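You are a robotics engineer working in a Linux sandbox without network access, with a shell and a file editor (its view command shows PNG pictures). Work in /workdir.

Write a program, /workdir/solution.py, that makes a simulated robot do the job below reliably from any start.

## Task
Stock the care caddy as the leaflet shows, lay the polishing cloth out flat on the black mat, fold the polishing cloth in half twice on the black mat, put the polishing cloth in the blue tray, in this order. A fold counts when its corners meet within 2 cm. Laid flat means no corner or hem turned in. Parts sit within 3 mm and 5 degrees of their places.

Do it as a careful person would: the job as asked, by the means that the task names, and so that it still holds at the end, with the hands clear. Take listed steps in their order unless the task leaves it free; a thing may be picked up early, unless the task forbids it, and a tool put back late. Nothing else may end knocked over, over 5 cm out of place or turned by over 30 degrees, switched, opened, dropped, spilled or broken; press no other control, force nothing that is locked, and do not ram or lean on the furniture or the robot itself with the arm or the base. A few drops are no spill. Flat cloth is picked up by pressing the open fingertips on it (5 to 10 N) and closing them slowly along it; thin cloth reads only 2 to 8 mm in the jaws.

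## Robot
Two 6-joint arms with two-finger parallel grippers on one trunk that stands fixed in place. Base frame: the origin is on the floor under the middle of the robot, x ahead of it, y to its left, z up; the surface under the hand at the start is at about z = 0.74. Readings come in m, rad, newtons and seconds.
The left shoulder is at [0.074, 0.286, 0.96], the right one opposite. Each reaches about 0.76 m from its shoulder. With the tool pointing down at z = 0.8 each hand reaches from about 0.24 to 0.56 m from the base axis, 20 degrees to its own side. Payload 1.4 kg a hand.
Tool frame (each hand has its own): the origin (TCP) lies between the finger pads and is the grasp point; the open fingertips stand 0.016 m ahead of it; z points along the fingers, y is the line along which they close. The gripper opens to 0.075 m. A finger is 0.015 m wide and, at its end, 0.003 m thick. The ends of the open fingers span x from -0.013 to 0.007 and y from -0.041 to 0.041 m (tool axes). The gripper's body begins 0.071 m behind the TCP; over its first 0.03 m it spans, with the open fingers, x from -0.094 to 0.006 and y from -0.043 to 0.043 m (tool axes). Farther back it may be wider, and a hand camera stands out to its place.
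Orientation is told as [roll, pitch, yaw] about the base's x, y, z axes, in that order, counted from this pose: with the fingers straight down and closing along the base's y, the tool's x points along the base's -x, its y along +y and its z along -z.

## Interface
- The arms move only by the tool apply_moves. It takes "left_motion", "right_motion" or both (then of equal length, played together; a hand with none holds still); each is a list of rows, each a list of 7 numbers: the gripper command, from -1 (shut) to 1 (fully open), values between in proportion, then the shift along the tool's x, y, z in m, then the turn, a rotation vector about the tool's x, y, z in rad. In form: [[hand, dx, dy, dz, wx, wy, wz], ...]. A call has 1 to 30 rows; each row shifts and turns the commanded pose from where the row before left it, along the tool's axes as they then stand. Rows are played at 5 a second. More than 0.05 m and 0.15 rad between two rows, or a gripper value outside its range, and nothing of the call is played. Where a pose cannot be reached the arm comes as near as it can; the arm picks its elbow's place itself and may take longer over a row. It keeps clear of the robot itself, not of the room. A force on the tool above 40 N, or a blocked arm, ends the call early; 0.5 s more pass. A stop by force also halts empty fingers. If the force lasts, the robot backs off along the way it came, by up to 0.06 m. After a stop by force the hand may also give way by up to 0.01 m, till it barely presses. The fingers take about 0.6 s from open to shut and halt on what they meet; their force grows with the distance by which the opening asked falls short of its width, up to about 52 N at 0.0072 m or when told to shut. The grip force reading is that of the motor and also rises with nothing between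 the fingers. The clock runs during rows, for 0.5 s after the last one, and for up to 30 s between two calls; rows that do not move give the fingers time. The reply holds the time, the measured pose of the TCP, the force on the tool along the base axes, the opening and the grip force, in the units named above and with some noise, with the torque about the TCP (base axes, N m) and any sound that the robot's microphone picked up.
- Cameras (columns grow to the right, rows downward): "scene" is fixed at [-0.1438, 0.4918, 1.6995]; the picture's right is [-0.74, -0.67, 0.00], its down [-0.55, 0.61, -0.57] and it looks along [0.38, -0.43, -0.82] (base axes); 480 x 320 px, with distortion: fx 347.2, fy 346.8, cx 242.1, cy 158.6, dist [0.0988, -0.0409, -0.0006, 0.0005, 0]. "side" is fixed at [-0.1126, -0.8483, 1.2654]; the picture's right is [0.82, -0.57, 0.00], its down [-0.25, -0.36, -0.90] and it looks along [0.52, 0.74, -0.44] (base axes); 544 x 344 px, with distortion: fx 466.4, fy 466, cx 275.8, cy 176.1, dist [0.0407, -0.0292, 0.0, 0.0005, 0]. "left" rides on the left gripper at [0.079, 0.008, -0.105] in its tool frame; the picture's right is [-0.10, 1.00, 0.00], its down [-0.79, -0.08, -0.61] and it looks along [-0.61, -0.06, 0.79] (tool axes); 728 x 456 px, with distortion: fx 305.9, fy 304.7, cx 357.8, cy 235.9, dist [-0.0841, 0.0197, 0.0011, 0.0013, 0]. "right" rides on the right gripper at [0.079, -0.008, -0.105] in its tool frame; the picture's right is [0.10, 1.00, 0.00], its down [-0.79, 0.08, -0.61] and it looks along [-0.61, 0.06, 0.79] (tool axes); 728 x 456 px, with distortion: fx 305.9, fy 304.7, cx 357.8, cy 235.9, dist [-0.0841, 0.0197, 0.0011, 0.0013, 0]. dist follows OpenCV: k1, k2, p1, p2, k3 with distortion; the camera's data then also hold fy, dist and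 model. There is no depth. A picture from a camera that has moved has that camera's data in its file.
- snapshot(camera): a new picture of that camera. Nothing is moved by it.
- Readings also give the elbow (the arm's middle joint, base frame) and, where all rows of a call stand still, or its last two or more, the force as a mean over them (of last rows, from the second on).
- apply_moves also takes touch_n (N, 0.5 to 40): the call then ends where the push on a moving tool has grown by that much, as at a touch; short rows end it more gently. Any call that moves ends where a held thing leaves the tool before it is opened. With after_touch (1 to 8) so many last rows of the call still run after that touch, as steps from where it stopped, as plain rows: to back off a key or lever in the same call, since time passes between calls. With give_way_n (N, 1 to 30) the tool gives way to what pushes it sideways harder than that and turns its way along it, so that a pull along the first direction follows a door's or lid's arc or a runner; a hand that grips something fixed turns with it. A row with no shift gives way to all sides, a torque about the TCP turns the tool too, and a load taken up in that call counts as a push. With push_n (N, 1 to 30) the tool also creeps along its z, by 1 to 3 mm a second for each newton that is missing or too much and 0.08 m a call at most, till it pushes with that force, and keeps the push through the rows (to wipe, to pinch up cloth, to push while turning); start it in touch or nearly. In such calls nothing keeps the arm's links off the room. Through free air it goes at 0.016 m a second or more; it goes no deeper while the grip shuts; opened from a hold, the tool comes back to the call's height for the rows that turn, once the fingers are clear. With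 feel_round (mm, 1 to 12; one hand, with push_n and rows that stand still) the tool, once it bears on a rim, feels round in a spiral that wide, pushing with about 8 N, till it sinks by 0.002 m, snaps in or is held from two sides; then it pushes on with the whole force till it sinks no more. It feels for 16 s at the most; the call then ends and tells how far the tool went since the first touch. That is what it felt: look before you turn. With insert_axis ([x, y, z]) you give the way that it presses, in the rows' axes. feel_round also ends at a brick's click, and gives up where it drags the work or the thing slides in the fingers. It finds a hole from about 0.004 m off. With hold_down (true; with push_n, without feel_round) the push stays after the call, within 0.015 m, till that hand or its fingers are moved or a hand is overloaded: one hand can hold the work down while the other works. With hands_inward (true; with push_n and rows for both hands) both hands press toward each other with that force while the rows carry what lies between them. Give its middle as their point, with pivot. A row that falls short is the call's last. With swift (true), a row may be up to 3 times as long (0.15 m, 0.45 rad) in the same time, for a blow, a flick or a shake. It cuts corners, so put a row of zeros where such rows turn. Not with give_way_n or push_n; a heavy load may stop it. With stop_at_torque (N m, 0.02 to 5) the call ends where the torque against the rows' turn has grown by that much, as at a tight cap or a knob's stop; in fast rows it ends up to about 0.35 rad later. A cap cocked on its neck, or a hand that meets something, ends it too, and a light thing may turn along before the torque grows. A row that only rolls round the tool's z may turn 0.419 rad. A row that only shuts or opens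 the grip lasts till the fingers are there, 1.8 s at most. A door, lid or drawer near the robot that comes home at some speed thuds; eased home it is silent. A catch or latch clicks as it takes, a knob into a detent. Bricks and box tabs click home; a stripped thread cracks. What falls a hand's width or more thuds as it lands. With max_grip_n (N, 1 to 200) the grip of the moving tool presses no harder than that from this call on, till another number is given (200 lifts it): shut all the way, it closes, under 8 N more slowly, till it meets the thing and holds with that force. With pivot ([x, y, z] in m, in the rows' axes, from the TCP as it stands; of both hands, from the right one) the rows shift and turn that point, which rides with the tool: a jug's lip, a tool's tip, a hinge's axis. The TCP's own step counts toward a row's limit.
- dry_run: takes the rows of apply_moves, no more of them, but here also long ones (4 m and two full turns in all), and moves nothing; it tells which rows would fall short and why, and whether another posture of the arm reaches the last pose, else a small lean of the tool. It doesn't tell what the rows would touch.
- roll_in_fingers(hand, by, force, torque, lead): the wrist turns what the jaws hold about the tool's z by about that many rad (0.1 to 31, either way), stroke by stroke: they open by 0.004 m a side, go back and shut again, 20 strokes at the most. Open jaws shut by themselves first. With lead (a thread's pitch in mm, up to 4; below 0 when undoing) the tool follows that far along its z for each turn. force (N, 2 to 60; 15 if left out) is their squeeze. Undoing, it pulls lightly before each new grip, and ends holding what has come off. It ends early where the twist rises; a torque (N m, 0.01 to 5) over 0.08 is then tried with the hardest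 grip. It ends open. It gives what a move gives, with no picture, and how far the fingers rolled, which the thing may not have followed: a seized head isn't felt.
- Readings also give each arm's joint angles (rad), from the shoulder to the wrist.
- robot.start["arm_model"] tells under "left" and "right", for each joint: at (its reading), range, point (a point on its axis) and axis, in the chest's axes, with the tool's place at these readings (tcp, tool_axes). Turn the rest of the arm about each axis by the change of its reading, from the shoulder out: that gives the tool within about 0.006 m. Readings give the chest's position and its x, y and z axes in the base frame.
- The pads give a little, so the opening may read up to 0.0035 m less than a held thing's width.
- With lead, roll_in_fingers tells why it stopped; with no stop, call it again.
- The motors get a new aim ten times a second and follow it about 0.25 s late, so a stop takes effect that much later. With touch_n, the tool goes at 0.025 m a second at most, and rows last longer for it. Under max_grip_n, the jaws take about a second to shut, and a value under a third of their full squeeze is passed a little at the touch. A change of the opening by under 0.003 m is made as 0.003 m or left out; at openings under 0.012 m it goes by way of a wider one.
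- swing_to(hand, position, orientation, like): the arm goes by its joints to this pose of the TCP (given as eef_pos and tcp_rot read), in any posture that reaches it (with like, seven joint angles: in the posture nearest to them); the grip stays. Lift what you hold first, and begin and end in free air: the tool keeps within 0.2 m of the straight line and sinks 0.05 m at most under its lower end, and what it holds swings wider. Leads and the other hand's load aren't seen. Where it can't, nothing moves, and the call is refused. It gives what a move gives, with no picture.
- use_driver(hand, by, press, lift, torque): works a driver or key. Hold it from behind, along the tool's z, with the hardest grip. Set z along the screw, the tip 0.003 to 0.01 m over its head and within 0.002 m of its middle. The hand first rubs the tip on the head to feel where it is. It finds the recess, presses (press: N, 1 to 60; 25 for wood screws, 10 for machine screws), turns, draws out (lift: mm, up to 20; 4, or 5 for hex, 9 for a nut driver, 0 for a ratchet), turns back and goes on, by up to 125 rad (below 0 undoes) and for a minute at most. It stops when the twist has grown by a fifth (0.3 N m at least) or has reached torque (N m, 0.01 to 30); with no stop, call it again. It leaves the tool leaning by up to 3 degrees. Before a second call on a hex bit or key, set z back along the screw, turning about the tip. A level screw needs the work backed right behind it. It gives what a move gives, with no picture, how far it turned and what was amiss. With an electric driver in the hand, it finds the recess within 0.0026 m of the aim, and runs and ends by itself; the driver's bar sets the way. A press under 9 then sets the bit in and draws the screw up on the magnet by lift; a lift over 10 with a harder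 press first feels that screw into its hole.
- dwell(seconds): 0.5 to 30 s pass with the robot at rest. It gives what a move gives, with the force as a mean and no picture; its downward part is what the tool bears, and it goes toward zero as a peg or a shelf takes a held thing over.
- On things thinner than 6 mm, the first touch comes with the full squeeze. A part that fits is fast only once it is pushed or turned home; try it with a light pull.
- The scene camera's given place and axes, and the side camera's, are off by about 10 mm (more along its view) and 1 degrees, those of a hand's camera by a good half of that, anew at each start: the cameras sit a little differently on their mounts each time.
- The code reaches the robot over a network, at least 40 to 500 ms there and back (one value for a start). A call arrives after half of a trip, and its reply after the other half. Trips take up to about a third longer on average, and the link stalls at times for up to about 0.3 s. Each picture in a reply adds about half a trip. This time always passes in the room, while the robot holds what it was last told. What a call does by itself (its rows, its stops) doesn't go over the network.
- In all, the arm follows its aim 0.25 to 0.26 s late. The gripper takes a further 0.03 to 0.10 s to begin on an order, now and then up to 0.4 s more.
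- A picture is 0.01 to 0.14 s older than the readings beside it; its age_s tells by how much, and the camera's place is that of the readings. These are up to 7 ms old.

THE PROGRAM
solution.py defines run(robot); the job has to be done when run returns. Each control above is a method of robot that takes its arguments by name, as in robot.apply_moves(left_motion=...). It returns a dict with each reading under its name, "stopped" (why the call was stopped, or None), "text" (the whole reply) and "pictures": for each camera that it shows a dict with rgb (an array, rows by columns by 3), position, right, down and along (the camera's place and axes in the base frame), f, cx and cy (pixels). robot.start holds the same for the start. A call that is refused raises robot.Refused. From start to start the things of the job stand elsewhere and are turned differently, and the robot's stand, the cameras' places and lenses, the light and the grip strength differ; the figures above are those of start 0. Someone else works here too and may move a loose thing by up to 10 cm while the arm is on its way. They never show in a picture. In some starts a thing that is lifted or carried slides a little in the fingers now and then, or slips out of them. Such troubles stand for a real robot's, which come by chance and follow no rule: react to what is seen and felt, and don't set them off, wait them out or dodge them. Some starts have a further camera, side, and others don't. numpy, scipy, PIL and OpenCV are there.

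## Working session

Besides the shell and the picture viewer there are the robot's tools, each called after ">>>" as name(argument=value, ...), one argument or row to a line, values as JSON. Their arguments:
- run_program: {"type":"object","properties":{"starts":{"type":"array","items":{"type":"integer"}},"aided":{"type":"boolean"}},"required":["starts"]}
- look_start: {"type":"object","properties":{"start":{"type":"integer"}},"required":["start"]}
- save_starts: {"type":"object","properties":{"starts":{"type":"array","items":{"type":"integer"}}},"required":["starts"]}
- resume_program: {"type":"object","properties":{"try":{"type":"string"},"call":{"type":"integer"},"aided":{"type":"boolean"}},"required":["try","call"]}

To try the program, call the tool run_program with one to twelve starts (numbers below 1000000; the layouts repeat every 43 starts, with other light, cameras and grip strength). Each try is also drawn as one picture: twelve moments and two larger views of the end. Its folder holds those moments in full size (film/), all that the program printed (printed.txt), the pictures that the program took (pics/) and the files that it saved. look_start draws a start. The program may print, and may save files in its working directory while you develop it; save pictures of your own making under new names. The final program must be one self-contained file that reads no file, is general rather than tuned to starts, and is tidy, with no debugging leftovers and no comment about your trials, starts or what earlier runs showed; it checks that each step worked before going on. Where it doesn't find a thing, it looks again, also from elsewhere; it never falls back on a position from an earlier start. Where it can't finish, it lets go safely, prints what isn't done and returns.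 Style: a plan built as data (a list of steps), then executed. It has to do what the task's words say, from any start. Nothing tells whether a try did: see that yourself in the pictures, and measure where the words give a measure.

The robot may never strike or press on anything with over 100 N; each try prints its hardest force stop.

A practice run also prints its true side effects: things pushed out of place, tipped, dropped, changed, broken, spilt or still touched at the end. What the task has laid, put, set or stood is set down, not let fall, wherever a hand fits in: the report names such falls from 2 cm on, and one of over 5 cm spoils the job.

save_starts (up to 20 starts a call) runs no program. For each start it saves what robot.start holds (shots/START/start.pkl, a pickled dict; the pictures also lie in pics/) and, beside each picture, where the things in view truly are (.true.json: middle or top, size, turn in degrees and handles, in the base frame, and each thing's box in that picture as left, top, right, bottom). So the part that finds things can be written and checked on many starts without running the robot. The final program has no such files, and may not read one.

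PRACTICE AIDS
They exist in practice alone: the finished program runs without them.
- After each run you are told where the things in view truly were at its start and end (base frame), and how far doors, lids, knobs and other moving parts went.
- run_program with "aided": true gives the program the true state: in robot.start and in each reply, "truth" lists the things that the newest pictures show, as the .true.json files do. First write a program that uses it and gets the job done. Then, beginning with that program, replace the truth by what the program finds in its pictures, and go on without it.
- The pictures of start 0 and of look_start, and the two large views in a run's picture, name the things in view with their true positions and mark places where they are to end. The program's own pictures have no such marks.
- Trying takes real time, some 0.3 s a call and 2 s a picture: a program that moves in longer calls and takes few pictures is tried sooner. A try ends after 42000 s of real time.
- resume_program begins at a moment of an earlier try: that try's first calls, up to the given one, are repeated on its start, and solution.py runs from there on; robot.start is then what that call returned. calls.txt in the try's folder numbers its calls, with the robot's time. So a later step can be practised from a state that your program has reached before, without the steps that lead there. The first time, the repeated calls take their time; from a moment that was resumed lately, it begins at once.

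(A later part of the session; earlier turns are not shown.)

```bash
cd /workdir; grep -h "STATE G" runs/16[2-8]_*/log.txt runs/15[01]_*/log.txt | grep MAX | sed -E 's/.*area (\S+) .*fill (\S+) .* at (\S+) MAX ([0-9]+).*/\4 \1 \2 \3/' | sort -n | head -50; ls dev/x_*.py | wc -l; wc -l dev/x_*.py
```

```text
14 0.0212 0.937 [[2,-8,7],[7,1,7],[-2,4,1],[-7,2,2]]
14 0.0215 0.956 [[4,5,1],[5,1,3],[-7,-4,2],[-3,-2,9]]
15 0.0215 0.937 [[-3,-4,9],[7,-3,1],[-2,5,1],[-3,2,11]]
17 0.0212 0.970 [[-1,-5,3],[-3,-5,4],[1,-2,5],[3,11,1]]
17 0.0215 0.957 [[-4,-3,4],[7,4,5],[6,0,11],[-9,-1,1]]
19 0.0220 0.948 [[-3,-7,9],[-1,-5,3],[0,3,2],[5,10,10]]
27 0.0192 0.924 [[1,-13,15],[4,10,1],[-8,7,6],[4,-2,25]]
27 0.0225 0.930 [[-1,5,3],[-8,-7,1],[-1,-9,2],[11,11,9]]
30 0.0214 0.924 [[-7,-14,1],[-3,15,6],[8,-6,15],[1,4,2]]
36 0.0210 0.914 [[-4,-10,2],[-2,-8,4],[2,-6,10],[4,25,1]]
36 0.0215 0.915 [[-14,-13,15],[-3,-1,1],[11,-1,5],[5,16,14]]
37 0.0213 0.978 [[2,-6,1],[-9,-2,13],[10,14,28],[-1,-7,-1]]
39 0.0201 0.945 [[-1,24,1],[-4,-8,2],[2,-10,9],[3,-5,25]]
39 0.0213 0.898 [[-3,-3,3],[-11,-8,2],[-5,-7,1],[19,18,5]]
40 0.0219 0.912 [[8,1,1],[3,24,3],[-5,-14,5],[-5,-12,1]]
48 0.0196 0.902 [[-14,-16,12],[1,26,30],[8,-4,1],[6,-7,2]]
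56 0.0213 0.835 [[14,-4,37],[-15,27,1],[14,-14,7],[-13,-10,19]]
57 0.0206 0.837 [[-4,-15,1],[-24,3,1],[-5,8,1],[33,4,1]]
62 0.0197 0.960 [[12,25,24],[5,29,17],[-9,-29,1],[-9,-24,4]]
62 0.0213 0.977 [[16,33,22],[1,7,27],[-9,-20,2],[-8,-19,1]]
64 0.0219 0.870 [[13,-8,1],[-45,8,1],[19,4,1],[13,-3,15]]
67 0.0217 0.798 [[-29,-20,6],[-21,-1,2],[30,12,4],[19,10,3]]
67 0.0228 0.819 [[29,18,1],[-27,-19,7],[-13,-10,1],[11,9,2]]
70 0.0193 0.902 [[-6,-17,1],[-7,-19,2],[2,-12,14],[11,48,7]]
73 0.0213 0.929 [[12,42,14],[6,11,31],[-10,-25,11],[-8,-27,1]]
74 0.0237 0.832 [[13,1,4],[-21,-18,5],[-23,-17,1],[31,34,5]]
77 0.0196 0.780 [[-27,-27,15],[-22,-16,26],[41,4,9],[9,40,1]]
78 0.0208 0.762 [[-25,-34,6],[-22,-3,22],[39,-1,9],[10,36,1]]
90 0.0217 0.960 [[10,-20,2],[8,-26,1],[19,-7,12],[-36,52,4]]
112 0.0233 0.749 [[-44,-29,1],[53,2,1],[46,0,4],[-55,28,9]]
37
   134 dev/x_a.py
    50 dev/x_c.py
    27 dev/x_calib.py
    30 dev/x_cloth1.py
   101 dev/x_cloth2.py
   135 dev/x_cloth3.py
    93 dev/x_cloth4.py
    72 dev/x_cloth5.py
    36 dev/x_common.py
   100 dev/x_dev.py
    23 dev/x_dry.py
    56 dev/x_e.py
   109 dev/x_f.py
    42 dev/x_fold1.py
    72 dev/x_fold2.py
    52 dev/x_fold3.py
    24 dev/x_fric.py
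    26 dev/x_g.py
    21 dev/x_h.py
    29 dev/x_iron.py
    99 dev/x_k.py
    11 dev/x_late.py
    21 dev/x_lib.py
    86 dev/x_p.py
    58 dev/x_probe.py
    54 dev/x_q.py
    94 dev/x_r.py
     5 dev/x_run.py
   136 dev/x_s.py
    92 dev/x_sim.py
     8 dev/x_smoke.py
    18 dev/x_smoke2.py
    23 dev/x_stock.py
    20 dev/x_t.py
   345 dev/x_two.py
     7 dev/x_v.py
    39 dev/x_w.py
  2348 total
```

```bash
cd /workdir; cat dev/x_p.py; for r in 119 120 121 122 123 124 125 126; do echo "== $r"; grep -v note runs/${r}_*/log.txt | cut -c1-210 | tail -n 9; done
```

```text
def page(point, inward, roll, lean=0.0):
    across = np.cross(UP, inward); yaw = heading(across) if across[0] > 0 else heading(-across)
    return with_tips_at(point, rot(np.multiply.outer(-np.asarray(roll), across)) @ tool_axes(yaw, lean))
def watch(h, side, name, B, o=None):
    t = _STATE['tag']; tag('st ' + name); h.cell.look(side); tag(t); k = corners(); o = h.cell.tips(side) if o is None else o
    say('   ST', name, *[f'{i}:' + I(B @ (k[i] - o)) for i in range(4)], 'w', I([h.hands[s].width for s in SIDES]))
def p1(h, e=1, W=70, W2=48, F=10.0, inset=10, roll=60, lean=10, depth=13, Wi=38, aside=0, stop=0, slack=0.12, r2=0.98, wipe=35, zend=14, zin=0.5, high=1.0, twist=0, lead=0, short=17):
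    cell, quad, R = h.cell, h.quad, math.radians; side = 'left' if e > 0 else 'right'; eye = side
    W, W2, inset, depth, Wi, aside = [v/1000 for v in (W, W2, inset, depth, Wi, aside)]; roll, lean = R(roll), R(lean)
    ends = [at_height(quad.corners[i].mean(axis=0), MAT_Z) for i in ([2, 3], [0, 1])][::e]; inward = unit(ends[1] - ends[0]); ahead = level(quad.yaw); B = np.array([ahead, inward, UP])
    point = ends[0] + inset*inward
    pose = with_tips_at(point, tool_axes(heading(inward), h.on_table(side, point, [heading(inward)], W)[0]))
    h.hover({side: pose}, W, 0.09)
    right, left, out = h.reaches(h.close_up(side, quad.middle, 0.2), point, inward); say('   aim', I([right, left, out]))
    point = point + (left - right)/2*np.cross(UP, inward) + (inset - out)*inward + aside*ahead; pose = with_tips_at(point, pose[:3, :3]); hem = point - inset*inward
    h.press({side: pose}, F); z0 = cell.tips(side)[2]
    cell.set_grips({side: grip_for(W2)}, round((W - W2)/0.007)); watch(h, eye, 'hump', B, hem)
    cell.move({side: [raised(pose, 0.012), raised(pose, 0.045)]}, speed=0.1)
    n = math.sin(roll)*UP + math.cos(roll)*inward
    def at(d, z): return page(hem + d*inward + z*UP + (Wi/2 + 0.003)*n, inward, roll, lean)
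    cell.travel({side: at(-0.03, 0.04)}, {side: Wi}); cell.move({side: at(-0.02, zin/1000 + 0.002)}, speed=0.12, rest=1); cell.rig.trim([side])
    watch(h, eye, 'before', B, hem); say('   z0', I(z0 - MAT_Z), 'top', I(TR()['top_z'] - MAT_Z), 'F', h.hands[side].force)
    cell.move({side: at(depth, zin/1000)}, speed=0.06, rest=1); say('   in', I(B @ (cell.tips(side) - tips_of(at(depth, zin/1000)))), 'F', h.hands[side].force)
    pass
    cell.set_grips({side: -1.0}, 6); watch(h, eye, 'shut', B, hem)
    if stop == 1 or not h.holds(side): return
    mid = at_height(hem + 0.139*inward, MAT_Z + 0.005); L = 0.139 - depth
    last = mid + (0.139 - short/1000)*inward + (zend/1000 - 0.005)*UP
    rolls = np.radians(np.arange(-60, 41, 5)); final = rolls[np.argmax(cell.room_at(side, page(last + 0.01*UP, inward, rolls, lean), 0.02) > 0.003)]; say('   final roll', round(math.degrees(final)))
    def arc(t):
        t = R(t); r = L*(1 - slack*math.sin(2*t)**2) if t < math.pi/2 else L*(1 - (1 - r2)*math.sin(t)**0.3)
        p = mid + r*(high*math.sin(t)*UP - math.cos(t)*inward); want = min(roll, math.pi/2 - t - R(lead)*math.sin(t))
        rolls = want + np.radians(np.arange(0, 120, 5)); ps = page(p, inward, rolls, lean) @ nudge([0, 0, 0, 0, 0, -e*R(twist)*math.sin(t)**0.5])
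        i = np.argmax(cell.room_at(side, ps, 0.01) > 0.003); _STATE.setdefault('rolls', []).append(round(math.degrees(rolls[i]))); return ps[i]
    h.carry({side: [arc(t) for t in (20, 35, 50)]}, 0.1); watch(h, eye, 'up', B)
    h.carry({side: [arc(t) for t in (65, 80, 95)]}, 0.1); watch(h, eye, 'top', B)
    h.carry({side: [arc(t) for t in (110, 125, 140, 152)]}, 0.1); watch(h, eye, 'down', B)
    h.carry({side: [arc(163), page(last, inward, final, lean)]}, 0.08); watch(h, eye, 'placed', B); say('   rolls', _STATE.pop('rolls'))
    cell.set_grips({side: grip_for(0.016)}, 3); cell.shift({side: wipe/1000*inward}, speed=0.06); h.lift_off([side])
def p2(h, e=1, side='left', W=42, edge=7, F=10.0, lean=10, aside=0, high=0.6, lead=35, short=17, zend=11, op=44, wipe=70, zs=8, stop=0, slack=0.12, more=()):
    cell, quad, R = h.cell, h.quad, math.radians
    W, edge, aside = [v/1000 for v in (W, edge, aside)]; lean = R(lean)
    ends = [at_height(quad.corners[i].mean(axis=0), MAT_Z) for i in ([2, 3], [0, 1])][::e]; inward = unit(ends[1] - ends[0]); ahead = level(quad.yaw); B = np.array([ahead, inward, UP])
    inset = edge + W/2; point = ends[0] + inset*inward; pose = page(point, inward, 0.0, lean)
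    h.hover({side: pose}, W, 0.09)
    right, left, out = h.reaches(h.close_up(side, quad.middle, 0.2), point, inward); say('   aim', I([right, left, out]))
    point = point + (left - right)/2*np.cross(UP, inward) + (inset - out)*inward + aside*ahead; pose = with_tips_at(point, pose[:3, :3]); hem = point - (inset - 0.005)*inward
    watch(h, side, 'aim', B, hem)
    h.press({side: pose}, F); watch(h, side, 'press', B, hem)
    hand = h.hands[side]; g0 = hand.goal
    cell.rig.play({side: [(shifted(g0, (W - w)/2*inward*0.5), grip_for(w)) for w in np.linspace(W, 0.006, 6)[1:]] + [(shifted(g0, W/4*inward), -1.0)]})
    cell.move({side: raised(shifted(pose, W/4*inward), 0.015)}, {side: -1.0}, speed=0.1, persist=True); watch(h, side, 'shut', B)
    if stop == 1 or not h.holds(side): return
    mid = at_height(hem + 0.139*inward, MAT_Z + 0.005); L = 0.139 - 0.02
    last = mid + (0.139 - short/1000)*inward + (zend/1000 - 0.005)*UP
    def fit(p, want):
        rolls = want + np.radians(np.arange(0, 120, 5)); ps = page(p, inward, rolls, lean)
        i = np.argmax(cell.room_at(side, ps, 0.01) > 0.003); _STATE.setdefault('rolls', []).append(round(math.degrees(rolls[i]))); return ps[i]
    def arc(t):
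        t = R(t); r = L*(1 - slack*math.sin(2*t)**2) if t < math.pi/2 else L
        return fit(mid + r*(high*math.sin(t)*UP - math.cos(t)*inward), min(0, math.pi/2 - t - R(lead))*min(1, (math.pi - t)*1.5))
    h.carry({side: [arc(t) for t in (35, 50, 65, 80, 95)]}, 0.1); watch(h, side, 'top', B)
    h.carry({side: [arc(t) for t in (110, 125, 140, 152, 163)] + [fit(last, 0.0)]}, 0.1); watch(h, side, 'placed', B); say('   rolls', _STATE.pop('rolls'))
    cell.set_grips({side: grip_for(op/1000)}, 5); watch(h, side, 'open', B, last)
    cell.shift({side: (zs - zend)/1000*UP}); cell.shift({side: wipe/1000*inward}, speed=0.05); watch(h, side, 'wiped', B, last); h.lift_off([side])
def p3(h, roll=32, Wi=44, depth=10, keep=0.0, W=70, W2=30, F=10.0, inset=10, aside=-5, zin=0.5, lean=0):
    cell, quad, R = h.cell, h.quad, math.radians; side = 'left'
    W, W2, inset, depth, Wi, aside = [v/1000 for v in (W, W2, inset, depth, Wi, aside)]; roll, lean = R(roll), R(lean)
    ends = [at_height(quad.corners[i].mean(axis=0), MAT_Z) for i in ([2, 3], [0, 1])]; inward = unit(ends[1] - ends[0]); ahead = level(quad.yaw); B = np.array([ahead, inward, UP])
    point = ends[0] + inset*inward
    pose = with_tips_at(point, tool_axes(heading(inward), h.on_table(side, point, [heading(inward)], W)[0]))
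    h.hover({side: pose}, W, 0.09)
    right, left, out = h.reaches(h.close_up(side, quad.middle, 0.2), point, inward); say('   aim', I([right, left, out]))
    point = point + (left - right)/2*np.cross(UP, inward) + (inset - out)*inward + aside*ahead; pose = with_tips_at(point, pose[:3, :3]); hem = point - inset*inward
    h.press({side: pose}, F)
    cell.set_grips({side: grip_for(W2)}, round((W - W2)/0.007))
    cell.move({side: [raised(pose, 0.012), raised(pose, 0.045)]}, speed=0.1)
    n = math.sin(roll)*UP + math.cos(roll)*inward
    def at(d, z): return page(hem + d*inward + z*UP + (Wi/2 + 0.003)*n, inward, roll, lean)
    cell.travel({side: at(-0.03, 0.04)}, {side: Wi}); cell.move({side: at(-0.015, zin/1000 + 0.002)}, speed=0.12, rest=1); cell.rig.trim([side])
    say('   top', I(TR()['top_z'] - MAT_Z))
    cell.move({side: at(depth, zin/1000)}, speed=0.06, rest=1); watch(h, side, 'in', B, hem); say('   in', I(B @ (cell.tips(side) - tips_of(at(depth, zin/1000)))), 'top', I(TR()['top_z'] - MAT_Z))
    g = h.hands[side].goal
    cell.rig.play({side: [(shifted(g, -keep*(Wi - w)/2*n), grip_for(w)) for w in np.linspace(Wi, 0, 7)[1:]]}); watch(h, side, 'shut', B, hem)
    cell.shift({side: 0.035*UP}, persist=True); watch(h, side, 'up', B, hem)
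    cell.shift({side: -0.035*UP - 0.01*inward}, persist=True); cell.set_grips({side: grip_for(0.02)}, 2); cell.shift({side: -0.035*inward}); h.lift_off([side])
== 119
[275 t365.9 r1623]    in [-1,-1,1] F [1.7 1.7 0.5]
[277 t365.9 r1628]    ST in 0:[68,280,12] 1:[63,8,1] 2:[60,4,1] 3:[64,284,8] w [38,75]
[280 t373.5 r1698]    ST shut 0:[68,280,12] 1:[61,7,7] 2:[58,4,8] 3:[64,284,8] w [2,75]
[280 t373.5 r1698]    final roll 0
[282 t377.7 r1731]    ST top 0:[66,119,-124] 1:[30,-39,-22] 2:[91,-54,-135] 3:[62,124,-128] w [2,75]
[284 t380.1 r1751]    ST down 0:[64,17,-56] 1:[67,-1,-12] 2:[105,-110,-67] 3:[61,22,-60] w [2,75]
[286 t381.8 r1766]    ST placed 0:[65,6,-7] 1:[60,6,8] 2:[106,-123,-13] 3:[62,8,-9] w [2,75]
[292 t390.0 r1812] STATE Gr open 0.33 area 0.0265 sides [246,133,123,253] fill 0.703 dent 72 yaw -4 box [189,199] mat 1 MEET {10:14,30:4,31:14} z [6,18,1,4]
[292 t390.0 r1812] END
== 120
[263 t350.9 r16]    aim [73,72,5]
[269 t359.3 r90]    ST hump 0:[68,278,7] 1:[43,1,2] 2:[40,-3,1] 3:[64,281,5] w [29,75]
[273 t366.6 r125]    ST before 0:[68,278,8] 1:[54,1,1] 2:[51,-3,1] 3:[64,281,6] w [39,75]
[273 t366.6 r125]    z0 6 top 22 F [0.2 0.6 0.3]
[274 t368.2 r132]    in [-1,-1,1] F [ 0.6 -0.3 -0.2]
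[275 t368.2 r134]    ST in 0:[67,278,12] 1:[55,4,2] 2:[53,0,1] 3:[63,281,8] w [39,75]
[277 t371.2 r164]    ST shut 0:[67,278,12] 1:[48,6,3] 2:[46,0,1] 3:[63,281,8] w [2,75]
[280 t375.3 r187] STATE Gr open 0.5 area 0.0415 sides [145,284,143,288] fill 0.959 dent 5 yaw -3 box [149,291] mat 1 MEET {21:5,30:6} z [12,1,1,8]
[280 t375.3 r187] END
== 121
[263 t350.8 r18]    aim [73,70,5]
[269 t363.0 r138]    ST hump 0:[68,276,8] 1:[47,0,1] 2:[45,-3,1] 3:[65,279,6] w [16,75]
[276 t372.7 r179]    ST before 0:[69,272,7] 1:[34,-2,3] 2:[49,-6,1] 3:[65,276,6] w [38,75]
[276 t372.7 r179]    z0 6 top 24 F [-1.3  0.1 -0.4]
[277 t374.4 r186]    in [3,0,3] F [ 0.4 -0.2 -0.5]
[278 t374.4 r187]    ST in 0:[69,272,9] 1:[33,4,3] 2:[48,-4,1] 3:[65,276,7] w [38,75]
[280 t381.7 r243]    ST shut 0:[69,272,9] 1:[41,-2,10] 2:[49,-5,1] 3:[65,276,7] w [2,75]
[283 t385.8 r259] STATE Gr open 0.5 area 0.0410 sides [146,284,139,289] fill 0.942 dent 2 yaw -3 box [149,292] mat 1 MEET {21:10,30:6} z [9,5,1,7]
[283 t385.8 r259] END
== 122
[274 t367.2 r119]    in [-1,-1,1] F [ 0.4  1.6 -0.2]
[275 t367.2 r121]    ST in 0:[67,275,12] 1:[50,3,1] 2:[46,-1,1] 3:[64,279,8] w [39,75]
[277 t370.0 r147]    ST shut 0:[67,275,12] 1:[53,4,2] 2:[46,0,6] 3:[64,279,8] w [2,75]
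[277 t370.0 r147]    final roll 0
[279 t373.9 r186]    ST top 0:[65,116,-124] 1:[62,-11,2] 2:[56,-13,4] 3:[62,121,-128] w [3,75]
[281 t376.3 r205]    ST down 0:[63,13,-54] 1:[65,4,-1] 2:[60,-4,-1] 3:[59,17,-59] w [3,75]
[283 t377.9 r217]    ST placed 0:[63,-1,-14] 1:[57,15,7] 2:[44,-14,22] 3:[61,1,-15] w [3,75]
[289 t390.8 r334] STATE Gr open 0.27 area 0.0218 sides [134,174,167,133] fill 0.891 dent 37 yaw -5 box [151,161] mat 0 at [[4,11,4],[-1,-16,8],[-3,-5,8],[2,10,2]] MAX 27 xy 26
[289 t390.8 r334] END
== 123
[276 t371.1 r119]    in [6,-7,10] F [-2.9 -8.9 13.7]
[277 t371.1 r121]    ST in 0:[56,-2,10] 1:[62,275,1] 2:[60,279,1] 3:[52,-4,7] w [75,37]
[279 t373.9 r146]    ST shut 0:[47,-6,2] 1:[63,275,1] 2:[60,279,1] 3:[49,-5,1] w [75,2]
[279 t373.9 r146]    final roll 5
[281 t377.8 r179]    ST top 0:[52,-39,-1] 1:[70,117,-126] 2:[67,121,-126] 3:[83,-62,-126] w [75,2]
[283 t380.2 r199]    ST down 0:[63,5,-17] 1:[67,16,-61] 2:[64,20,-61] 3:[90,-103,-61] w [75,2]
[285 t381.8 r220]    ST placed 0:[66,-3,-5] 1:[68,-1,-18] 2:[64,1,-18] 3:[85,-121,-18] w [75,2]
[291 t389.8 r256] STATE Gr open 0.32 area 0.0248 sides [139,214,172,160] fill 0.775 dent 33 yaw 0 box [160,200] mat 1 MEET {10:33,20:29,21:5} z [24,1,1,1]
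[291 t389.8 r256] END
== 124
[276 t375.4 r145]    ST shut 0:[85,277,9] 1:[67,0,3] 2:[68,-3,1] 3:[81,280,7] w [2,75]
[276 t375.4 r145]    final roll -5
[278 t377.7 r169]    ST up 0:[83,210,-82] 1:[18,-33,-40] 2:[67,-70,-90] 3:[79,213,-84] w [2,75]
[280 t380.3 r199]    ST top 0:[84,127,-120] 1:[23,-3,-35] 2:[91,-13,-124] 3:[80,130,-122] w [2,75]
[282 t382.7 r228]    ST down 0:[83,29,-51] 1:[34,-37,-22] 2:[108,-84,-59] 3:[79,32,-53] w [2,75]
[284 t384.3 r246]    ST placed 0:[84,16,-9] 1:[67,12,12] 2:[111,-98,-17] 3:[80,19,-12] w [2,75]
[284 t384.3 r246]    rolls [60, 55, 40, 25, 10, -5, -15, -10, -10, -7, -8]
[290 t392.2 r295] STATE Gr open 0.3 area 0.0243 sides [152,122,172,183] fill 0.804 dent 64 yaw -1 box [177,171] mat 1 MEET {10:18,20:116,30:4,31:16,32:119} z [7,17,1,6]
[290 t392.2 r295] END
== 125
[276 t370.3 r162]    ST shut 0:[73,276,12] 1:[54,2,4] 2:[50,-1,8] 3:[69,279,8] w [3,75]
[276 t370.3 r162]    final roll -5
[278 t372.9 r184]    ST up 0:[71,208,-45] 1:[60,-22,3] 2:[56,-18,6] 3:[67,211,-49] w [3,75]
[280 t375.6 r206]    ST top 0:[71,124,-67] 1:[59,25,-11] 2:[57,16,-7] 3:[67,128,-71] w [3,75]
[282 t378.0 r228]    ST down 0:[69,30,-28] 1:[64,15,-2] 2:[58,11,0] 3:[66,33,-32] w [3,75]
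[284 t379.2 r240]    ST placed 0:[72,23,-18] 1:[65,13,1] 2:[58,10,3] 3:[69,26,-21] w [3,75]
[284 t379.2 r240]    rolls [58, 35, 13, -7, -24, -25, -18, -14, -7, -8, -3]
[290 t387.3 r288] STATE Gr open 0.27 area 0.0218 sides [147,148,147,145] fill 0.978 dent 1 yaw -2 box [150,148] mat 1 at [[6,-2,5],[-4,-1,17],[-5,6,13],[4,-3,3]] MAX 16 xy 14
[290 t387.3 r288] END
== 126
[279 t372.3 r127]    ST shut 0:[67,278,12] 1:[49,6,4] 2:[49,2,3] 3:[64,281,8] w [2,75]
[279 t372.3 r127]    final roll -5
[281 t375.5 r150]    ST up 0:[62,207,-80] 1:[49,-32,-7] 2:[44,-38,-13] 3:[58,211,-84] w [2,75]
[283 t378.4 r169]    ST top 0:[65,125,-119] 1:[44,17,-2] 2:[52,-15,4] 3:[61,128,-123] w [2,75]
[285 t380.9 r186]    ST down 0:[62,28,-53] 1:[55,8,5] 2:[51,-30,5] 3:[59,31,-58] w [2,75]
[287 t382.9 r203]    ST placed 0:[61,22,-16] 1:[53,13,15] 2:[49,-20,14] 3:[59,24,-18] w [2,75]
[287 t382.9 r203]    rolls [60, 41, 21, 2, -15, -20, -13, -15, -11, -9, -5]
[293 t391.1 r260] STATE Gr open 0.28 area 0.0234 sides [148,160,154,155] fill 0.943 dent 13 yaw -6 box [155,160] mat 0 at [[1,10,4],[-3,-13,7],[3,-6,11],[-1,9,2]] MAX 24 xy 23
[293 t391.1 r260] END
```

```bash
cd /workdir; for r in $(seq 71 117); do n=$(printf %03d $r); for d in runs/${n}_*; do grep -h "STATE G" $d/log.txt | tail -n 2 | sed -E "s/^.*STATE/$n/; s/sides [^ ]+ //; s/ dent [0-9]+ yaw [-0-9]+//" | cut -c1-170; done; done; grep -n "^def " dev/x_s.py dev/x_two.py dev/x_f.py dev/x_g.py dev/x_q.py dev/x_r.py dev/x_k.py dev/x_a.py | cut -c1-150
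```

```text
071 Gr open 0.29 area 0.0225 fill 0.720 box [154,202] mat 1 MEET {10:83,20:92,21:97,32:64}
072 Gr open 0.24 area 0.0187 fill 0.876 box [144,148] mat 1 MEET {10:65,20:50,21:21,30:11,31:56,32:45}
073 Gr open 0.26 area 0.0210 fill 0.955 box [154,142] mat 1 MEET {10:14,20:17,21:3,30:24,31:26,32:27}
074 Gr open 0.27 area 0.0216 fill 0.740 box [147,199] mat 1 MEET {10:87,20:109,21:25,30:92,31:103}
083 Gr open 0.25 area 0.0191 fill 0.772 box [143,174] mat 1 MEET {10:86,20:60,21:27,30:67,31:100,32:86}
084 Gr open 0.29 area 0.0225 fill 0.894 box [158,159] mat 1 MEET {10:21,20:46,21:32,30:25,31:21,32:22}
085 Gr open 0.27 area 0.0211 fill 0.924 box [144,159] mat 1 MEET {10:39,20:74,21:35,30:16,31:44,32:79}
086 Gr open 0.27 area 0.0210 fill 0.868 box [143,169] mat 0 MEET {21:2,30:18}
087 Gr open 0.27 area 0.0214 fill 0.861 box [162,154] mat 1 MEET {10:23,20:68,21:88,30:64,31:84,32:4}
088 Gr open 0.46 area 0.0388 fill 0.935 box [152,273] mat 1 MEET {10:6,32:4}
089 Gr open 0.22 area 0.0174 fill 0.713 box [153,160] mat 0 MEET {10:58,20:74,21:19,32:114}
090 Gr open 0.27 area 0.0213 fill 0.945 box [155,145] mat 1 MEET {10:25,20:26,21:23,30:23,31:21,32:4}
091 Gr open 0.26 area 0.0213 fill 0.876 box [157,155] mat 1 MEET {10:2,20:27,21:25,30:25,31:24,32:24}
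092 Gr open 0.38 area 0.0315 fill 0.931 box [152,222] mat 1 MEET {10:9,32:4}
093 Gr open 0.26 area 0.0204 fill 0.927 box [145,152] mat 1 MEET {10:50,20:69,21:24,30:32,31:69,32:91}
094 Gr open 0.34 area 0.0277 fill 0.774 box [152,236] mat 1 MEET {20:107,21:97,30:108,31:97,32:9}
095 Gr open 0.31 area 0.0246 fill 0.851 box [164,176] mat 1 MEET {10:33,20:17,21:44,30:13,31:40,32:27}
098 Gr open 0.26 area 0.0210 fill 0.961 box [147,148] mat 1 MEET {10:29,20:21,21:25,30:15,31:20,32:7}
099 Gr open 0.28 area 0.0224 fill 0.904 box [156,159] mat 1 MEET {10:23,20:21,21:25,30:32,31:36,32:17}
100 Gr open 0.28 area 0.0228 fill 0.919 box [155,160] mat 1 MEET {10:17,20:25,21:11,30:69,31:82,32:82}
105 Gr open 0.51 area 0.0417 fill 0.973 box [146,294] mat 0 MEET {10:3,32:2}
105 Gr open 0.26 area 0.0209 fill 0.917 box [152,150] mat 1 at [[-8,-4,-1],[-21,7,1],[11,-7,1],[17,4,-1]] MEET {10:17,20:18,21:34,30:26,31:38,32:13}
106 G1 open 0.26 area 0.0209 fill 0.902 box [148,156] mat 1 at [[1,8,15],[16,1,-7],[-2,-15,-3],[-16,7,-4]] MEET {10:27,20:29,21:24,30:25,31:32,32:26}
107 G1 open 0.24 area 0.0193 fill 0.834 box [151,153] mat 1 at [[28,26,2],[0,-2,1],[-2,-12,-2],[-27,-13,-2]] MEET {10:39,20:48,21:10,30:67,31:29,32:25}
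108 Gr open 0.27 area 0.0219 fill 0.906 box [160,151] mat 1 at [[-18,13,0],[-5,5,2],[12,-7,-1],[11,-12,-2]] MEET {10:15,20:35,21:20,30:37,31:23,32:5}
109 Gr open 0.99 area 0.0803 fill 0.938 box [289,296] mat 1 MEET {}
110 Gr open 0.5 area 0.0419 fill 0.971 box [146,295] mat 1 MEET {21:2,30:5}
111 Gr open 0.25 area 0.0192 fill 0.895 box [149,144] mat 1 at [[1,0,6],[8,-3,-3],[-5,11,-1],[-5,-8,0]] MEET {10:11,20:14,21:19,30:11,31:14,32:19}
112 Gr open 0.28 area 0.0221 fill 0.927 box [155,154] mat 1 at [[11,-3,0],[-14,-17,-2],[1,8,1],[1,12,1]] MEET {10:28,20:14,21:29,30:18,31:32,32:4}
113 Gr open 0.23 area 0.0175 fill 0.877 box [158,126] mat 1 at [[17,-1,9],[-2,-10,-6],[-4,-8,-8],[-10,19,5]] MEET {10:25,20:27,21:4,30:33,31:32,32:30}
114 Gr open 0.22 area 0.0166 fill 0.878 box [152,125] mat 0 at [[1,19,-9],[4,17,-10],[-3,-20,1],[-2,-16,18]] MEET {10:3,20:41,21:40,30:45,31:44,32:17}
115 Gr open 0.27 area 0.0221 fill 0.888 box [153,163] mat 0 at [[5,-2,9],[13,-15,-5],[-19,24,-6],[1,-5,1]] MEET {10:20,20:38,21:50,30:9,31:16,32:35}
116 Gr open 0.24 area 0.0187 fill 0.872 box [154,140] mat 1 at [[17,22,-4],[7,-15,-4],[-7,3,2],[-18,-10,6]] MEET {10:38,20:31,21:23,30:48,31:27,32:17}
117 Gr open 0.27 area 0.0213 fill 0.874 box [163,150] mat 1 at [[5,7,0],[-26,-17,0],[7,2,0],[14,7,0]] MEET {10:39,20:5,21:38,30:9,31:46,32:8}
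dev/x_s.py:1:def slanted(h, side, point, yaw, width, want=0.0, roll=0.0, rolls=(0, -10, 10, -20, 20, -30, 30), skip=()):
dev/x_s.py:9:def duo(h, points, yaws, width, **k):
dev/x_s.py:14:def pairs(): return ' '.join('%d,%d/%d,%d' % (*a, *b) for a, b in _STATE.pop('pairs', []))
dev/x_s.py:15:def f1_plan(h, far, way, middle, yaw, half=0.1245, W=0.045):
dev/x_s.py:22:def tilted(h, side, point, yaw, width, most=62, level_only=False):
dev/x_s.py:28:def duo2(h, points, yaws, widths, weights=(1, 1), level_only=(False, False), margin=0.008):
dev/x_s.py:39:def nose(h, side, corner, inward, yaw, W, depth, F, pose=None, lift=0.02):
dev/x_s.py:50:def s1(h, e=-1, W=62, depth=22, F=7.0, yn=90, drag=40, high=125, stop=0, over=0, op=30, Wn=45):
dev/x_s.py:72:def second(h, side, pose, corner, inward, W, depth, F):
dev/x_s.py:77:def s2(h, e=-1, W=55, depth=20, F=7.0, yn=45, high=105, over=0, op=30, Wn=50, turn=(90, 60), two=True, wipe=0, tilt=0):
dev/x_s.py:101:def s3(h, e=-1, W=55, depth=20, F=7.0, yn=45, lays=(P1,), over=0, op=30, Wn=55, span=112, fold='near', lift=290, first=True):
dev/x_s.py:128:def iron(h, F=6.0, inset=8, fold='near'):
dev/x_two.py:1:def stage(h, side, name, origin=None):
dev/x_two.py:7:def f2(h, s1=12, W1=75, up1=20, open1=40, s2=70, W2=50, F2=3.0, e=0, stop=False, lay=None, pre=True, hang=True):
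dev/x_two.py:35:def f3(h, s1=35, W1=60, F1=6.0, up1=4, W2=40, s2=70, F2=2.0, stop=False, lay=None, high=8):
dev/x_two.py:57:def f4(h, s1=18, W1=50, F1=6.0, up1=25, drag=60, down=15, W2=50, s2=66, F2=2.0, stop=False, lay=None):
dev/x_two.py:86:def f5(h, s1=22, W1=55, F1=6.0, up1=20, drag=50, W2=32, stops=(80,), rise=4, e=0, stop=False, lay=GLIDE):
dev/x_two.py:117:def f6(h, s1=18, W1=50, F1=6.0, drag=40, e=0, lay=KITE, way=1, wipe=0.025):
dev/x_two.py:137:def true_line(h):
dev/x_two.py:145:def ROLL(H, back=50, far=100): return [(-back*0.6, H*0.7), (-back, H), (20, H+5), (far, H), (far+25, H*0.6), (far+45, 25), (far+62, 1
dev/x_two.py:146:def f7(h, path, s1=22, W1=55, F1=6.0, up1=20, drag=40, W2=32, stop=76, rise=4, looks=(2, 4)):
dev/x_two.py:169:def gaps():
dev/x_two.py:171:def tipped(yaw, side, fwd): return rot(yaw*UP) @ rot([-side, 0, 0]) @ tool_axes(0.0, fwd)
dev/x_two.py:172:def pair(h, pa, pb, yaw, wb=0.004, sb=(0, -10, -20, -30), sides=range(35, 71, 5)):
dev/x_two.py:184:def f8(h, s1=20, W1=50, F1=6.0, up1=22, up2=20, over=12, drag=30, W2=50, s2=22, rise=3, lay=LAY2, e=0, stop=False, F2=0):
dev/x_two.py:213:def release(h, left):
dev/x_two.py:220:def f9(h, s1=20, W1=60, F1=7.0, up=45, over=4, drags=(20, 35, 50), W2=50, s2=22, lay=GL2, e=0, zb=None):
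dev/x_two.py:250:def opened():
dev/x_two.py:253:def f10(h, s1=20, W1=55, F1=7.0, up=20, want=38, W2=34, s2=22, lay=GL2, e=0, zb=9, W3=46, low=(12, 7)):
dev/x_two.py:291:def e1(h, tests):
dev/x_two.py:305:def f11(h, s1=20, W1=50, F1=8.0, up=14, over=0, W2=55, F2=10.0, s2=11, lay=GL2, e=0, eb=0, sides=range(50, 71, 5)):
dev/x_two.py:331:def e2(h, tests):
dev/x_f.py:2:def seen_corners(h, view, expected, within=0.03):
dev/x_f.py:9:def expected_dirs(points, bulk):
dev/x_f.py:11:def settle(c, poses, force):
dev/x_f.py:16:def close(c, sides, W, rows=5):
dev/x_f.py:20:def legs(c, s, pts, along):
dev/x_f.py:22:def fold1(c, h, near, way=-1, W=0.045, force=7, inset=0.012, taut=0.008, wipe=0.025):
dev/x_f.py:49:def release(c, sides, way, wipe, W=0.045):
dev/x_f.py:54:def strip_ends(f, p, e, along):
dev/x_f.py:63:def fold2(c, h, near, s1=0.012, W1=0.075, lift=0.04, share=0.5, W2=0.05, f2=3, wipe=0.025, sg=1, drag=0.06, bias=0.0035, tilt=0.0):
dev/x_f.py:89:def carry(c, h, kind='drag', W=0.04, force=6):
dev/x_g.py:2:def square_up(c, h, depth=0.012, w=0.018, force=6, s='right', W=0.07, inw=None):
dev/x_g.py:9:def carry2(c, h, kind, W=0.06, force=6, depth=0.022):
dev/x_q.py:2:def facing(point, inward, turn, roll, lean):
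dev/x_q.py:4:def watch(h, sides, name, B, o=None):
dev/x_q.py:8:def place(h):
dev/x_q.py:12:def f1(h, W=70, W2=30, F=8.0, g=53, inset=10, lean=23, depth=13, Wi=46, high=0.6, lead=35, short=17, zend=14, wipe=30, op=16, wing=45, s
dev/x_r.py:2:def page(point, inward, roll, lean=0.0):
dev/x_r.py:5:def watch(h, side, name, B, o=None):
dev/x_r.py:8:def r1(h, W=70, W2=24, F=8.0, inset=10, roll=60, lean=10, depth=13, Wi=38, aside=0, stop=0, slack=0.12, r2=0.98, wipe=35, zend=14, zin=0.
dev/x_r.py:41:def profile(cloth, corner, inward, along):
dev/x_r.py:44:def hump1(h, side, ci, cj, W, W2, g=53, inset=10, F=8.0, keep=1.0):
dev/x_r.py:62:def facing(point, inward, turn, roll, lean):
dev/x_r.py:64:def edge1(h, ci, bite, W=40, g=10, F=7.0, roll=2, keep=0.0, stages=(0.55, 0.25), rise=0, lean=None):
dev/x_r.py:82:def m1(h, W=45, F=7.0, inset=17, lay=None, stops=(), wipe=25, speed=0.13):
dev/x_k.py:2:def bear(h, side, pose, force, rounds=2):
dev/x_k.py:10:def rockhump(h, side, beside=0.05, F=10.0, W=0.07, W2=0.028, amp=4.0, keep=0.5, scan=True):
dev/x_k.py:27:def arch2(h, inset=0.06, beside=0.047, W=0.062, W2=0.045, F=19.0, lean=0.6, jaws=0.03, deep=0.018, clear=0.002, short=0.024, ahead_by=0.
dev/x_k.py:61:def turn_over(h, start, end, last, ahead, inward, high=0.6):
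dev/x_k.py:70:def lift2(h, inset=0.028, W=0.042, out=0.003, F=7.0, H=0.045, lean=0.75, beside=0.03, enter=0.04, jaws=0.045, deep=0.02, clear=0.004, sh
dev/x_a.py:1:def far1(h, dy=0, W=48, out=6, F=7.0, ll=25, ly=-90, keep=1.0, lift=40, hold=False):
dev/x_a.py:18:def sweep(h, ll=30, W=46, out=5, F=7.0, keep=1.0, bias=0.035):
dev/x_a.py:35:def nearp(h, ry=10, rl=32, W=38, inset=17):
dev/x_a.py:42:def lay2(h, back=0.19, end=0.16, rolls=(0.3, 0.3), apartness=0.0, stops=(3,)):
dev/x_a.py:55:def f1r(h, spare=5, xe=0.47, rolls=(0.2, 0.4, 0.4, 0.35, 0.3, 0.2), back=0.195):
dev/x_a.py:74:def farp(h, W=38, inset=16, roll=48):
dev/x_a.py:83:def strip(h, rl=25, W=38, depth=11, F=7.0):
dev/x_a.py:92:def ruck(h, side='right', W=46, inset=8, high=70, on=15, low=22, op=40):
dev/x_a.py:102:def onruck(h, side='right', at=75, W=55, hold=True):
dev/x_a.py:109:def lay1(h, side='right', back=0.19, end=0.13, roll=0.6, stops=(3, 6)):
dev/x_a.py:116:def farstrip(h, lean=28, W=38, depth=5, F=7.0, roll=48, after=8):
```

```bash
cd /workdir; grep -H "STATE F\|HEM " runs/16[248]_*/log.txt | sed -E 's/runs\/([0-9]+)_start([0-9]+)\/log.txt:\[([0-9]+)[^]]*\]/\1_\2:\3/; s/open [^ ]+ area [^ ]+ //; s/ mat 1//; s/yaw [-0-9]+ //; s/ tilt.*//; s/sides [^ ]+ //; s/STATE //' | cut -c1-190 | tail -n 62; ./py -c "import mujoco" 2>&1 | tail -1
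```

```text
164_227:600 F17 fill 0.970 dent 2 box [148,293] MEET {10:22,32:16} z [22,1,7,23] xy [[74,125],[75,132],[69,-149],[65,-147]]
164_235:430 F8 fill 0.975 dent 2 box [149,293] MEET {21:14,30:5} z [8,13,17,10] xy [[61,-151],[61,130],[74,135],[60,-146]]
164_235:671 F17 fill 0.904 dent 12 box [156,306] MEET {21:19,30:38} z [1,1,7,9] xy [[36,-157],[68,125],[68,144],[69,-139]]
164_236:738 F23 fill 0.975 dent 4 box [148,292] MEET {21:11,30:11} z [1,17,21,11] xy [[66,-150],[66,117],[67,128],[61,-150]]
164_240:568 F13 fill 0.963 dent 2 box [146,293] MEET {21:34,30:28} z [32,30,8,11] xy [[54,-132],[47,122],[60,145],[35,-128]]
164_241:474 F9 fill 0.981 dent 2 box [144,292] MEET {21:19,30:9} z [1,1,20,10] xy [[66,142],[64,-141],[63,-139],[63,140]]
164_241:703 F18 fill 0.929 dent 7 box [157,304] MEET {10:26,32:46} z [5,1,1,2] xy [[57,156],[45,133],[34,-149],[76,-130]]
164_248:360 F5 fill 0.953 dent 4 box [149,293] MEET {21:4,30:9} z [1,1,3,4] xy [[53,-131],[46,154],[47,158],[62,-128]]
164_248:686 F20 fill 0.978 dent 2 box [149,292] MEET {10:8,32:2} z [4,9,12,10] xy [[49,156],[54,152],[63,-130],[63,-128]]
164_248:824 F26 fill 0.985 dent 2 box [148,293] MEET {21:4,30:9} z [2,4,8,3] xy [[64,-132],[56,155],[54,155],[63,-123]]
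164_251:509 F14 fill 0.987 dent 1 box [147,292] MEET {21:3,30:3} z [1,1,3,4] xy [[74,145],[76,-140],[75,-143],[73,144]]
164_254:418 F11 fill 0.968 dent 5 box [149,292] MEET {10:4,32:2} z [3,3,1,2] xy [[76,-141],[74,-145],[77,140],[77,142]]
164_254:579 F19 fill 0.961 dent 7 box [147,299] MEET {10:12,32:30} z [1,7,5,11] xy [[78,-143],[77,-132],[49,151],[75,136]]
164_256:379 F5 fill 0.982 dent 1 box [147,291] MEET {10:11,32:5} z [12,1,1,6] xy [[71,135],[71,138],[67,-144],[69,-145]]
168_19:98 HEM l W 50 F 7.3 w 2.3 in [23,16] tails [-105,128] slid [4,-1]
168_19:98 HEM r W 50 F 6.6 w 2.1 in [5,21] tails [-132,119] slid [6,0]
168_19:106 F4 fill 0.905 dent 15 box [156,306] MEET {10:23,32:39} z [2,4,1,11] xy [[57,154],[69,134],[61,-153],[88,-126]]
168_19:341 HEM l W 50 F 4.0 w 2.1 in [11,19] tails [-123,132] slid [2,-2]
168_19:341 HEM r W 50 F 11.0 w 2.2 in [24,16] tails [-109,132] slid [1,0]
168_19:349 F14 fill 0.969 dent 5 box [147,291] MEET {10:8,32:6} z [1,5,7,3] xy [[75,147],[75,140],[80,-141],[75,-140]]
168_19:531 HEM l W 50 F 10.9 w 9.6 in [21,20] tails [-112,130] slid [1,0]
168_19:531 HEM r W 50 F 7.0 w 6.5 in [18,14] tails [-114,135] slid [3,0]
168_19:539 F20 fill 0.979 dent 3 box [147,293] MEET {10:9,32:8} z [1,5,6,1] xy [[65,148],[71,142],[80,-142],[73,-140]]
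168_235:251 HEM l W 50 F 10.2 w 2.2 in [37,19] tails [-104,127] slid [3,-1]
168_235:251 HEM r W 50 F 4.8 w 2.2 in [13,16] tails [-131,121] slid [2,1]
168_235:259 F10 fill 0.979 dent 2 box [145,297] MEET {10:7,32:11} z [4,1,3,1] xy [[65,-149],[65,-142],[61,145],[70,139]]
168_241:333 HEM l W 50 F 10.7 w 2.3 in [25,9] tails [-122,131] slid [0,0]
168_241:333 HEM r W 50 F 8.4 w 2.3 in [26,12] tails [-114,130] slid [0,-1]
168_241:341 F5 fill 0.982 dent 2 box [159,292] MEET {21:32,30:31} z [1,1,1,3] xy [[41,144],[43,-141],[75,-142],[72,144]]
168_241:388 HEM l W 50 F 10.3 w 8.4 in [36,15] tails [-102,117] slid [3,0]
168_241:388 HEM r W 50 F 7.2 w 2.3 in [25,24] tails [-122,112] slid [4,2]
168_241:397 F7 fill 0.790 dent 116 box [145,286] mat 0 MEET {21:89,30:23} z [1,1,1,1] xy [[29,127],[-76,-70],[-46,-154],[29,104]]
168_241:572 HEM l W 50 F 5.0 w 2.7 in [25,20] tails [-122,117] slid [2,-1]
168_241:572 HEM r W 50 F 7.7 w 2.3 in [20,34] tails [-123,101] slid [5,2]
168_241:580 F14 fill 0.935 dent 3 box [147,304] MEET {21:22,30:24} z [6,1,1,6] xy [[47,155],[72,-130],[58,-148],[65,138]]
168_248:126 HEM l W 38 F 10.3 w 2.4 in [13,17] tails [-141,111] slid [3,-1]
168_248:126 HEM r W 38 F 8.7 w 2.2 in [20,16] tails [-129,121] slid [1,0]
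168_248:134 F5 fill 0.967 dent 2 box [150,297] MEET {21:9,30:12} z [1,1,9,8] xy [[49,159],[68,-127],[67,-132],[56,151]]
168_248:379 HEM l W 38 F 9.5 w 2.2 in [17,14] tails [-143,106] slid [4,-1]
168_248:379 HEM r W 38 F 9.8 w 2.2 in [17,14] tails [-120,121] slid [1,1]
168_248:387 F12 fill 0.983 dent 2 box [148,293] MEET {21:19,30:6} z [1,5,9,4] xy [[51,156],[57,-116],[69,-131],[54,151]]
168_254:144 HEM l W 38 F 10.7 w 2.0 in [13,25] tails [-116,113] slid [1,-1]
168_254:144 HEM r W 38 F 10.2 w 2.0 in [16,11] tails [-115,135] slid [0,0]
168_254:153 F6 fill 0.921 dent 10 box [155,302] MEET {21:29,30:26} z [8,1,3,4] xy [[73,-150],[64,122],[52,149],[68,-124]]
168_256:136 HEM l W 38 F 11.5 w 2.0 in [22,15] tails [-125,124] slid [0,0]
168_256:136 HEM r W 38 F 6.0 w 2.0 in [16,17] tails [-125,127] slid [2,1]
168_256:144 F5 fill 0.947 dent 3 box [147,303] MEET {21:14,30:7} z [8,10,1,1] xy [[73,-142],[68,140],[59,146],[75,-142]]
168_3:129 HEM l W 50 F 9.4 w 2.2 in [39,17] tails [-122,107] slid [2,0]
168_3:129 HEM r W 50 F 8.7 w 2.2 in [18,15] tails [-136,116] slid [3,-1]
168_3:137 F5 fill 0.975 dent 1 box [146,297] MEET {10:9,32:15} z [1,1,1,1] xy [[63,-140],[65,-131],[41,154],[53,144]]
168_4:265 HEM l W 38 F 12.4 w 2.3 in [18,16] tails [-132,116] slid [2,-1]
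168_4:265 HEM r W 38 F 7.1 w 2.0 in [19,14] tails [-130,121] slid [2,1]
168_4:273 F11 fill 0.979 dent 2 box [149,294] MEET {21:9,30:10} z [3,3,11,13] xy [[66,-143],[65,143],[60,142],[65,-142]]
168_5:163 HEM l W 50 F 8.3 w 2.1 in [20,19] tails [-130,116] slid [2,0]
168_5:163 HEM r W 50 F 6.4 w 8.5 in [22,18] tails [-132,111] slid [1,0]
168_5:171 F6 fill 0.971 dent 2 box [146,296] MEET {10:6,32:9} z [2,1,1,8] xy [[64,139],[64,133],[44,-151],[46,-145]]
168_7:187 HEM l W 50 F 9.8 w 2.3 in [20,17] tails [-122,126] slid [0,1]
168_7:187 HEM r W 50 F 6.0 w 2.3 in [16,15] tails [-128,123] slid [4,1]
168_7:195 F7 fill 0.985 dent 2 box [148,293] MEET {21:2,30:7} z [3,3,3,9] xy [[75,136],[70,-145],[68,-147],[70,135]]
168_7:518 HEM l W 50 F 8.9 w 2.3 in [18,15] tails [-123,129] slid [2,1]
168_7:518 HEM r W 50 F 12.8 w 2.3 in [38,17] tails [-108,100] slid [1,-1]
168_7:526 F17 fill 0.966 dent 2 box [148,295] MEET {21:27,30:5} z [5,3,5,2] xy [[78,137],[59,-127],[59,-154],[79,133]]
```

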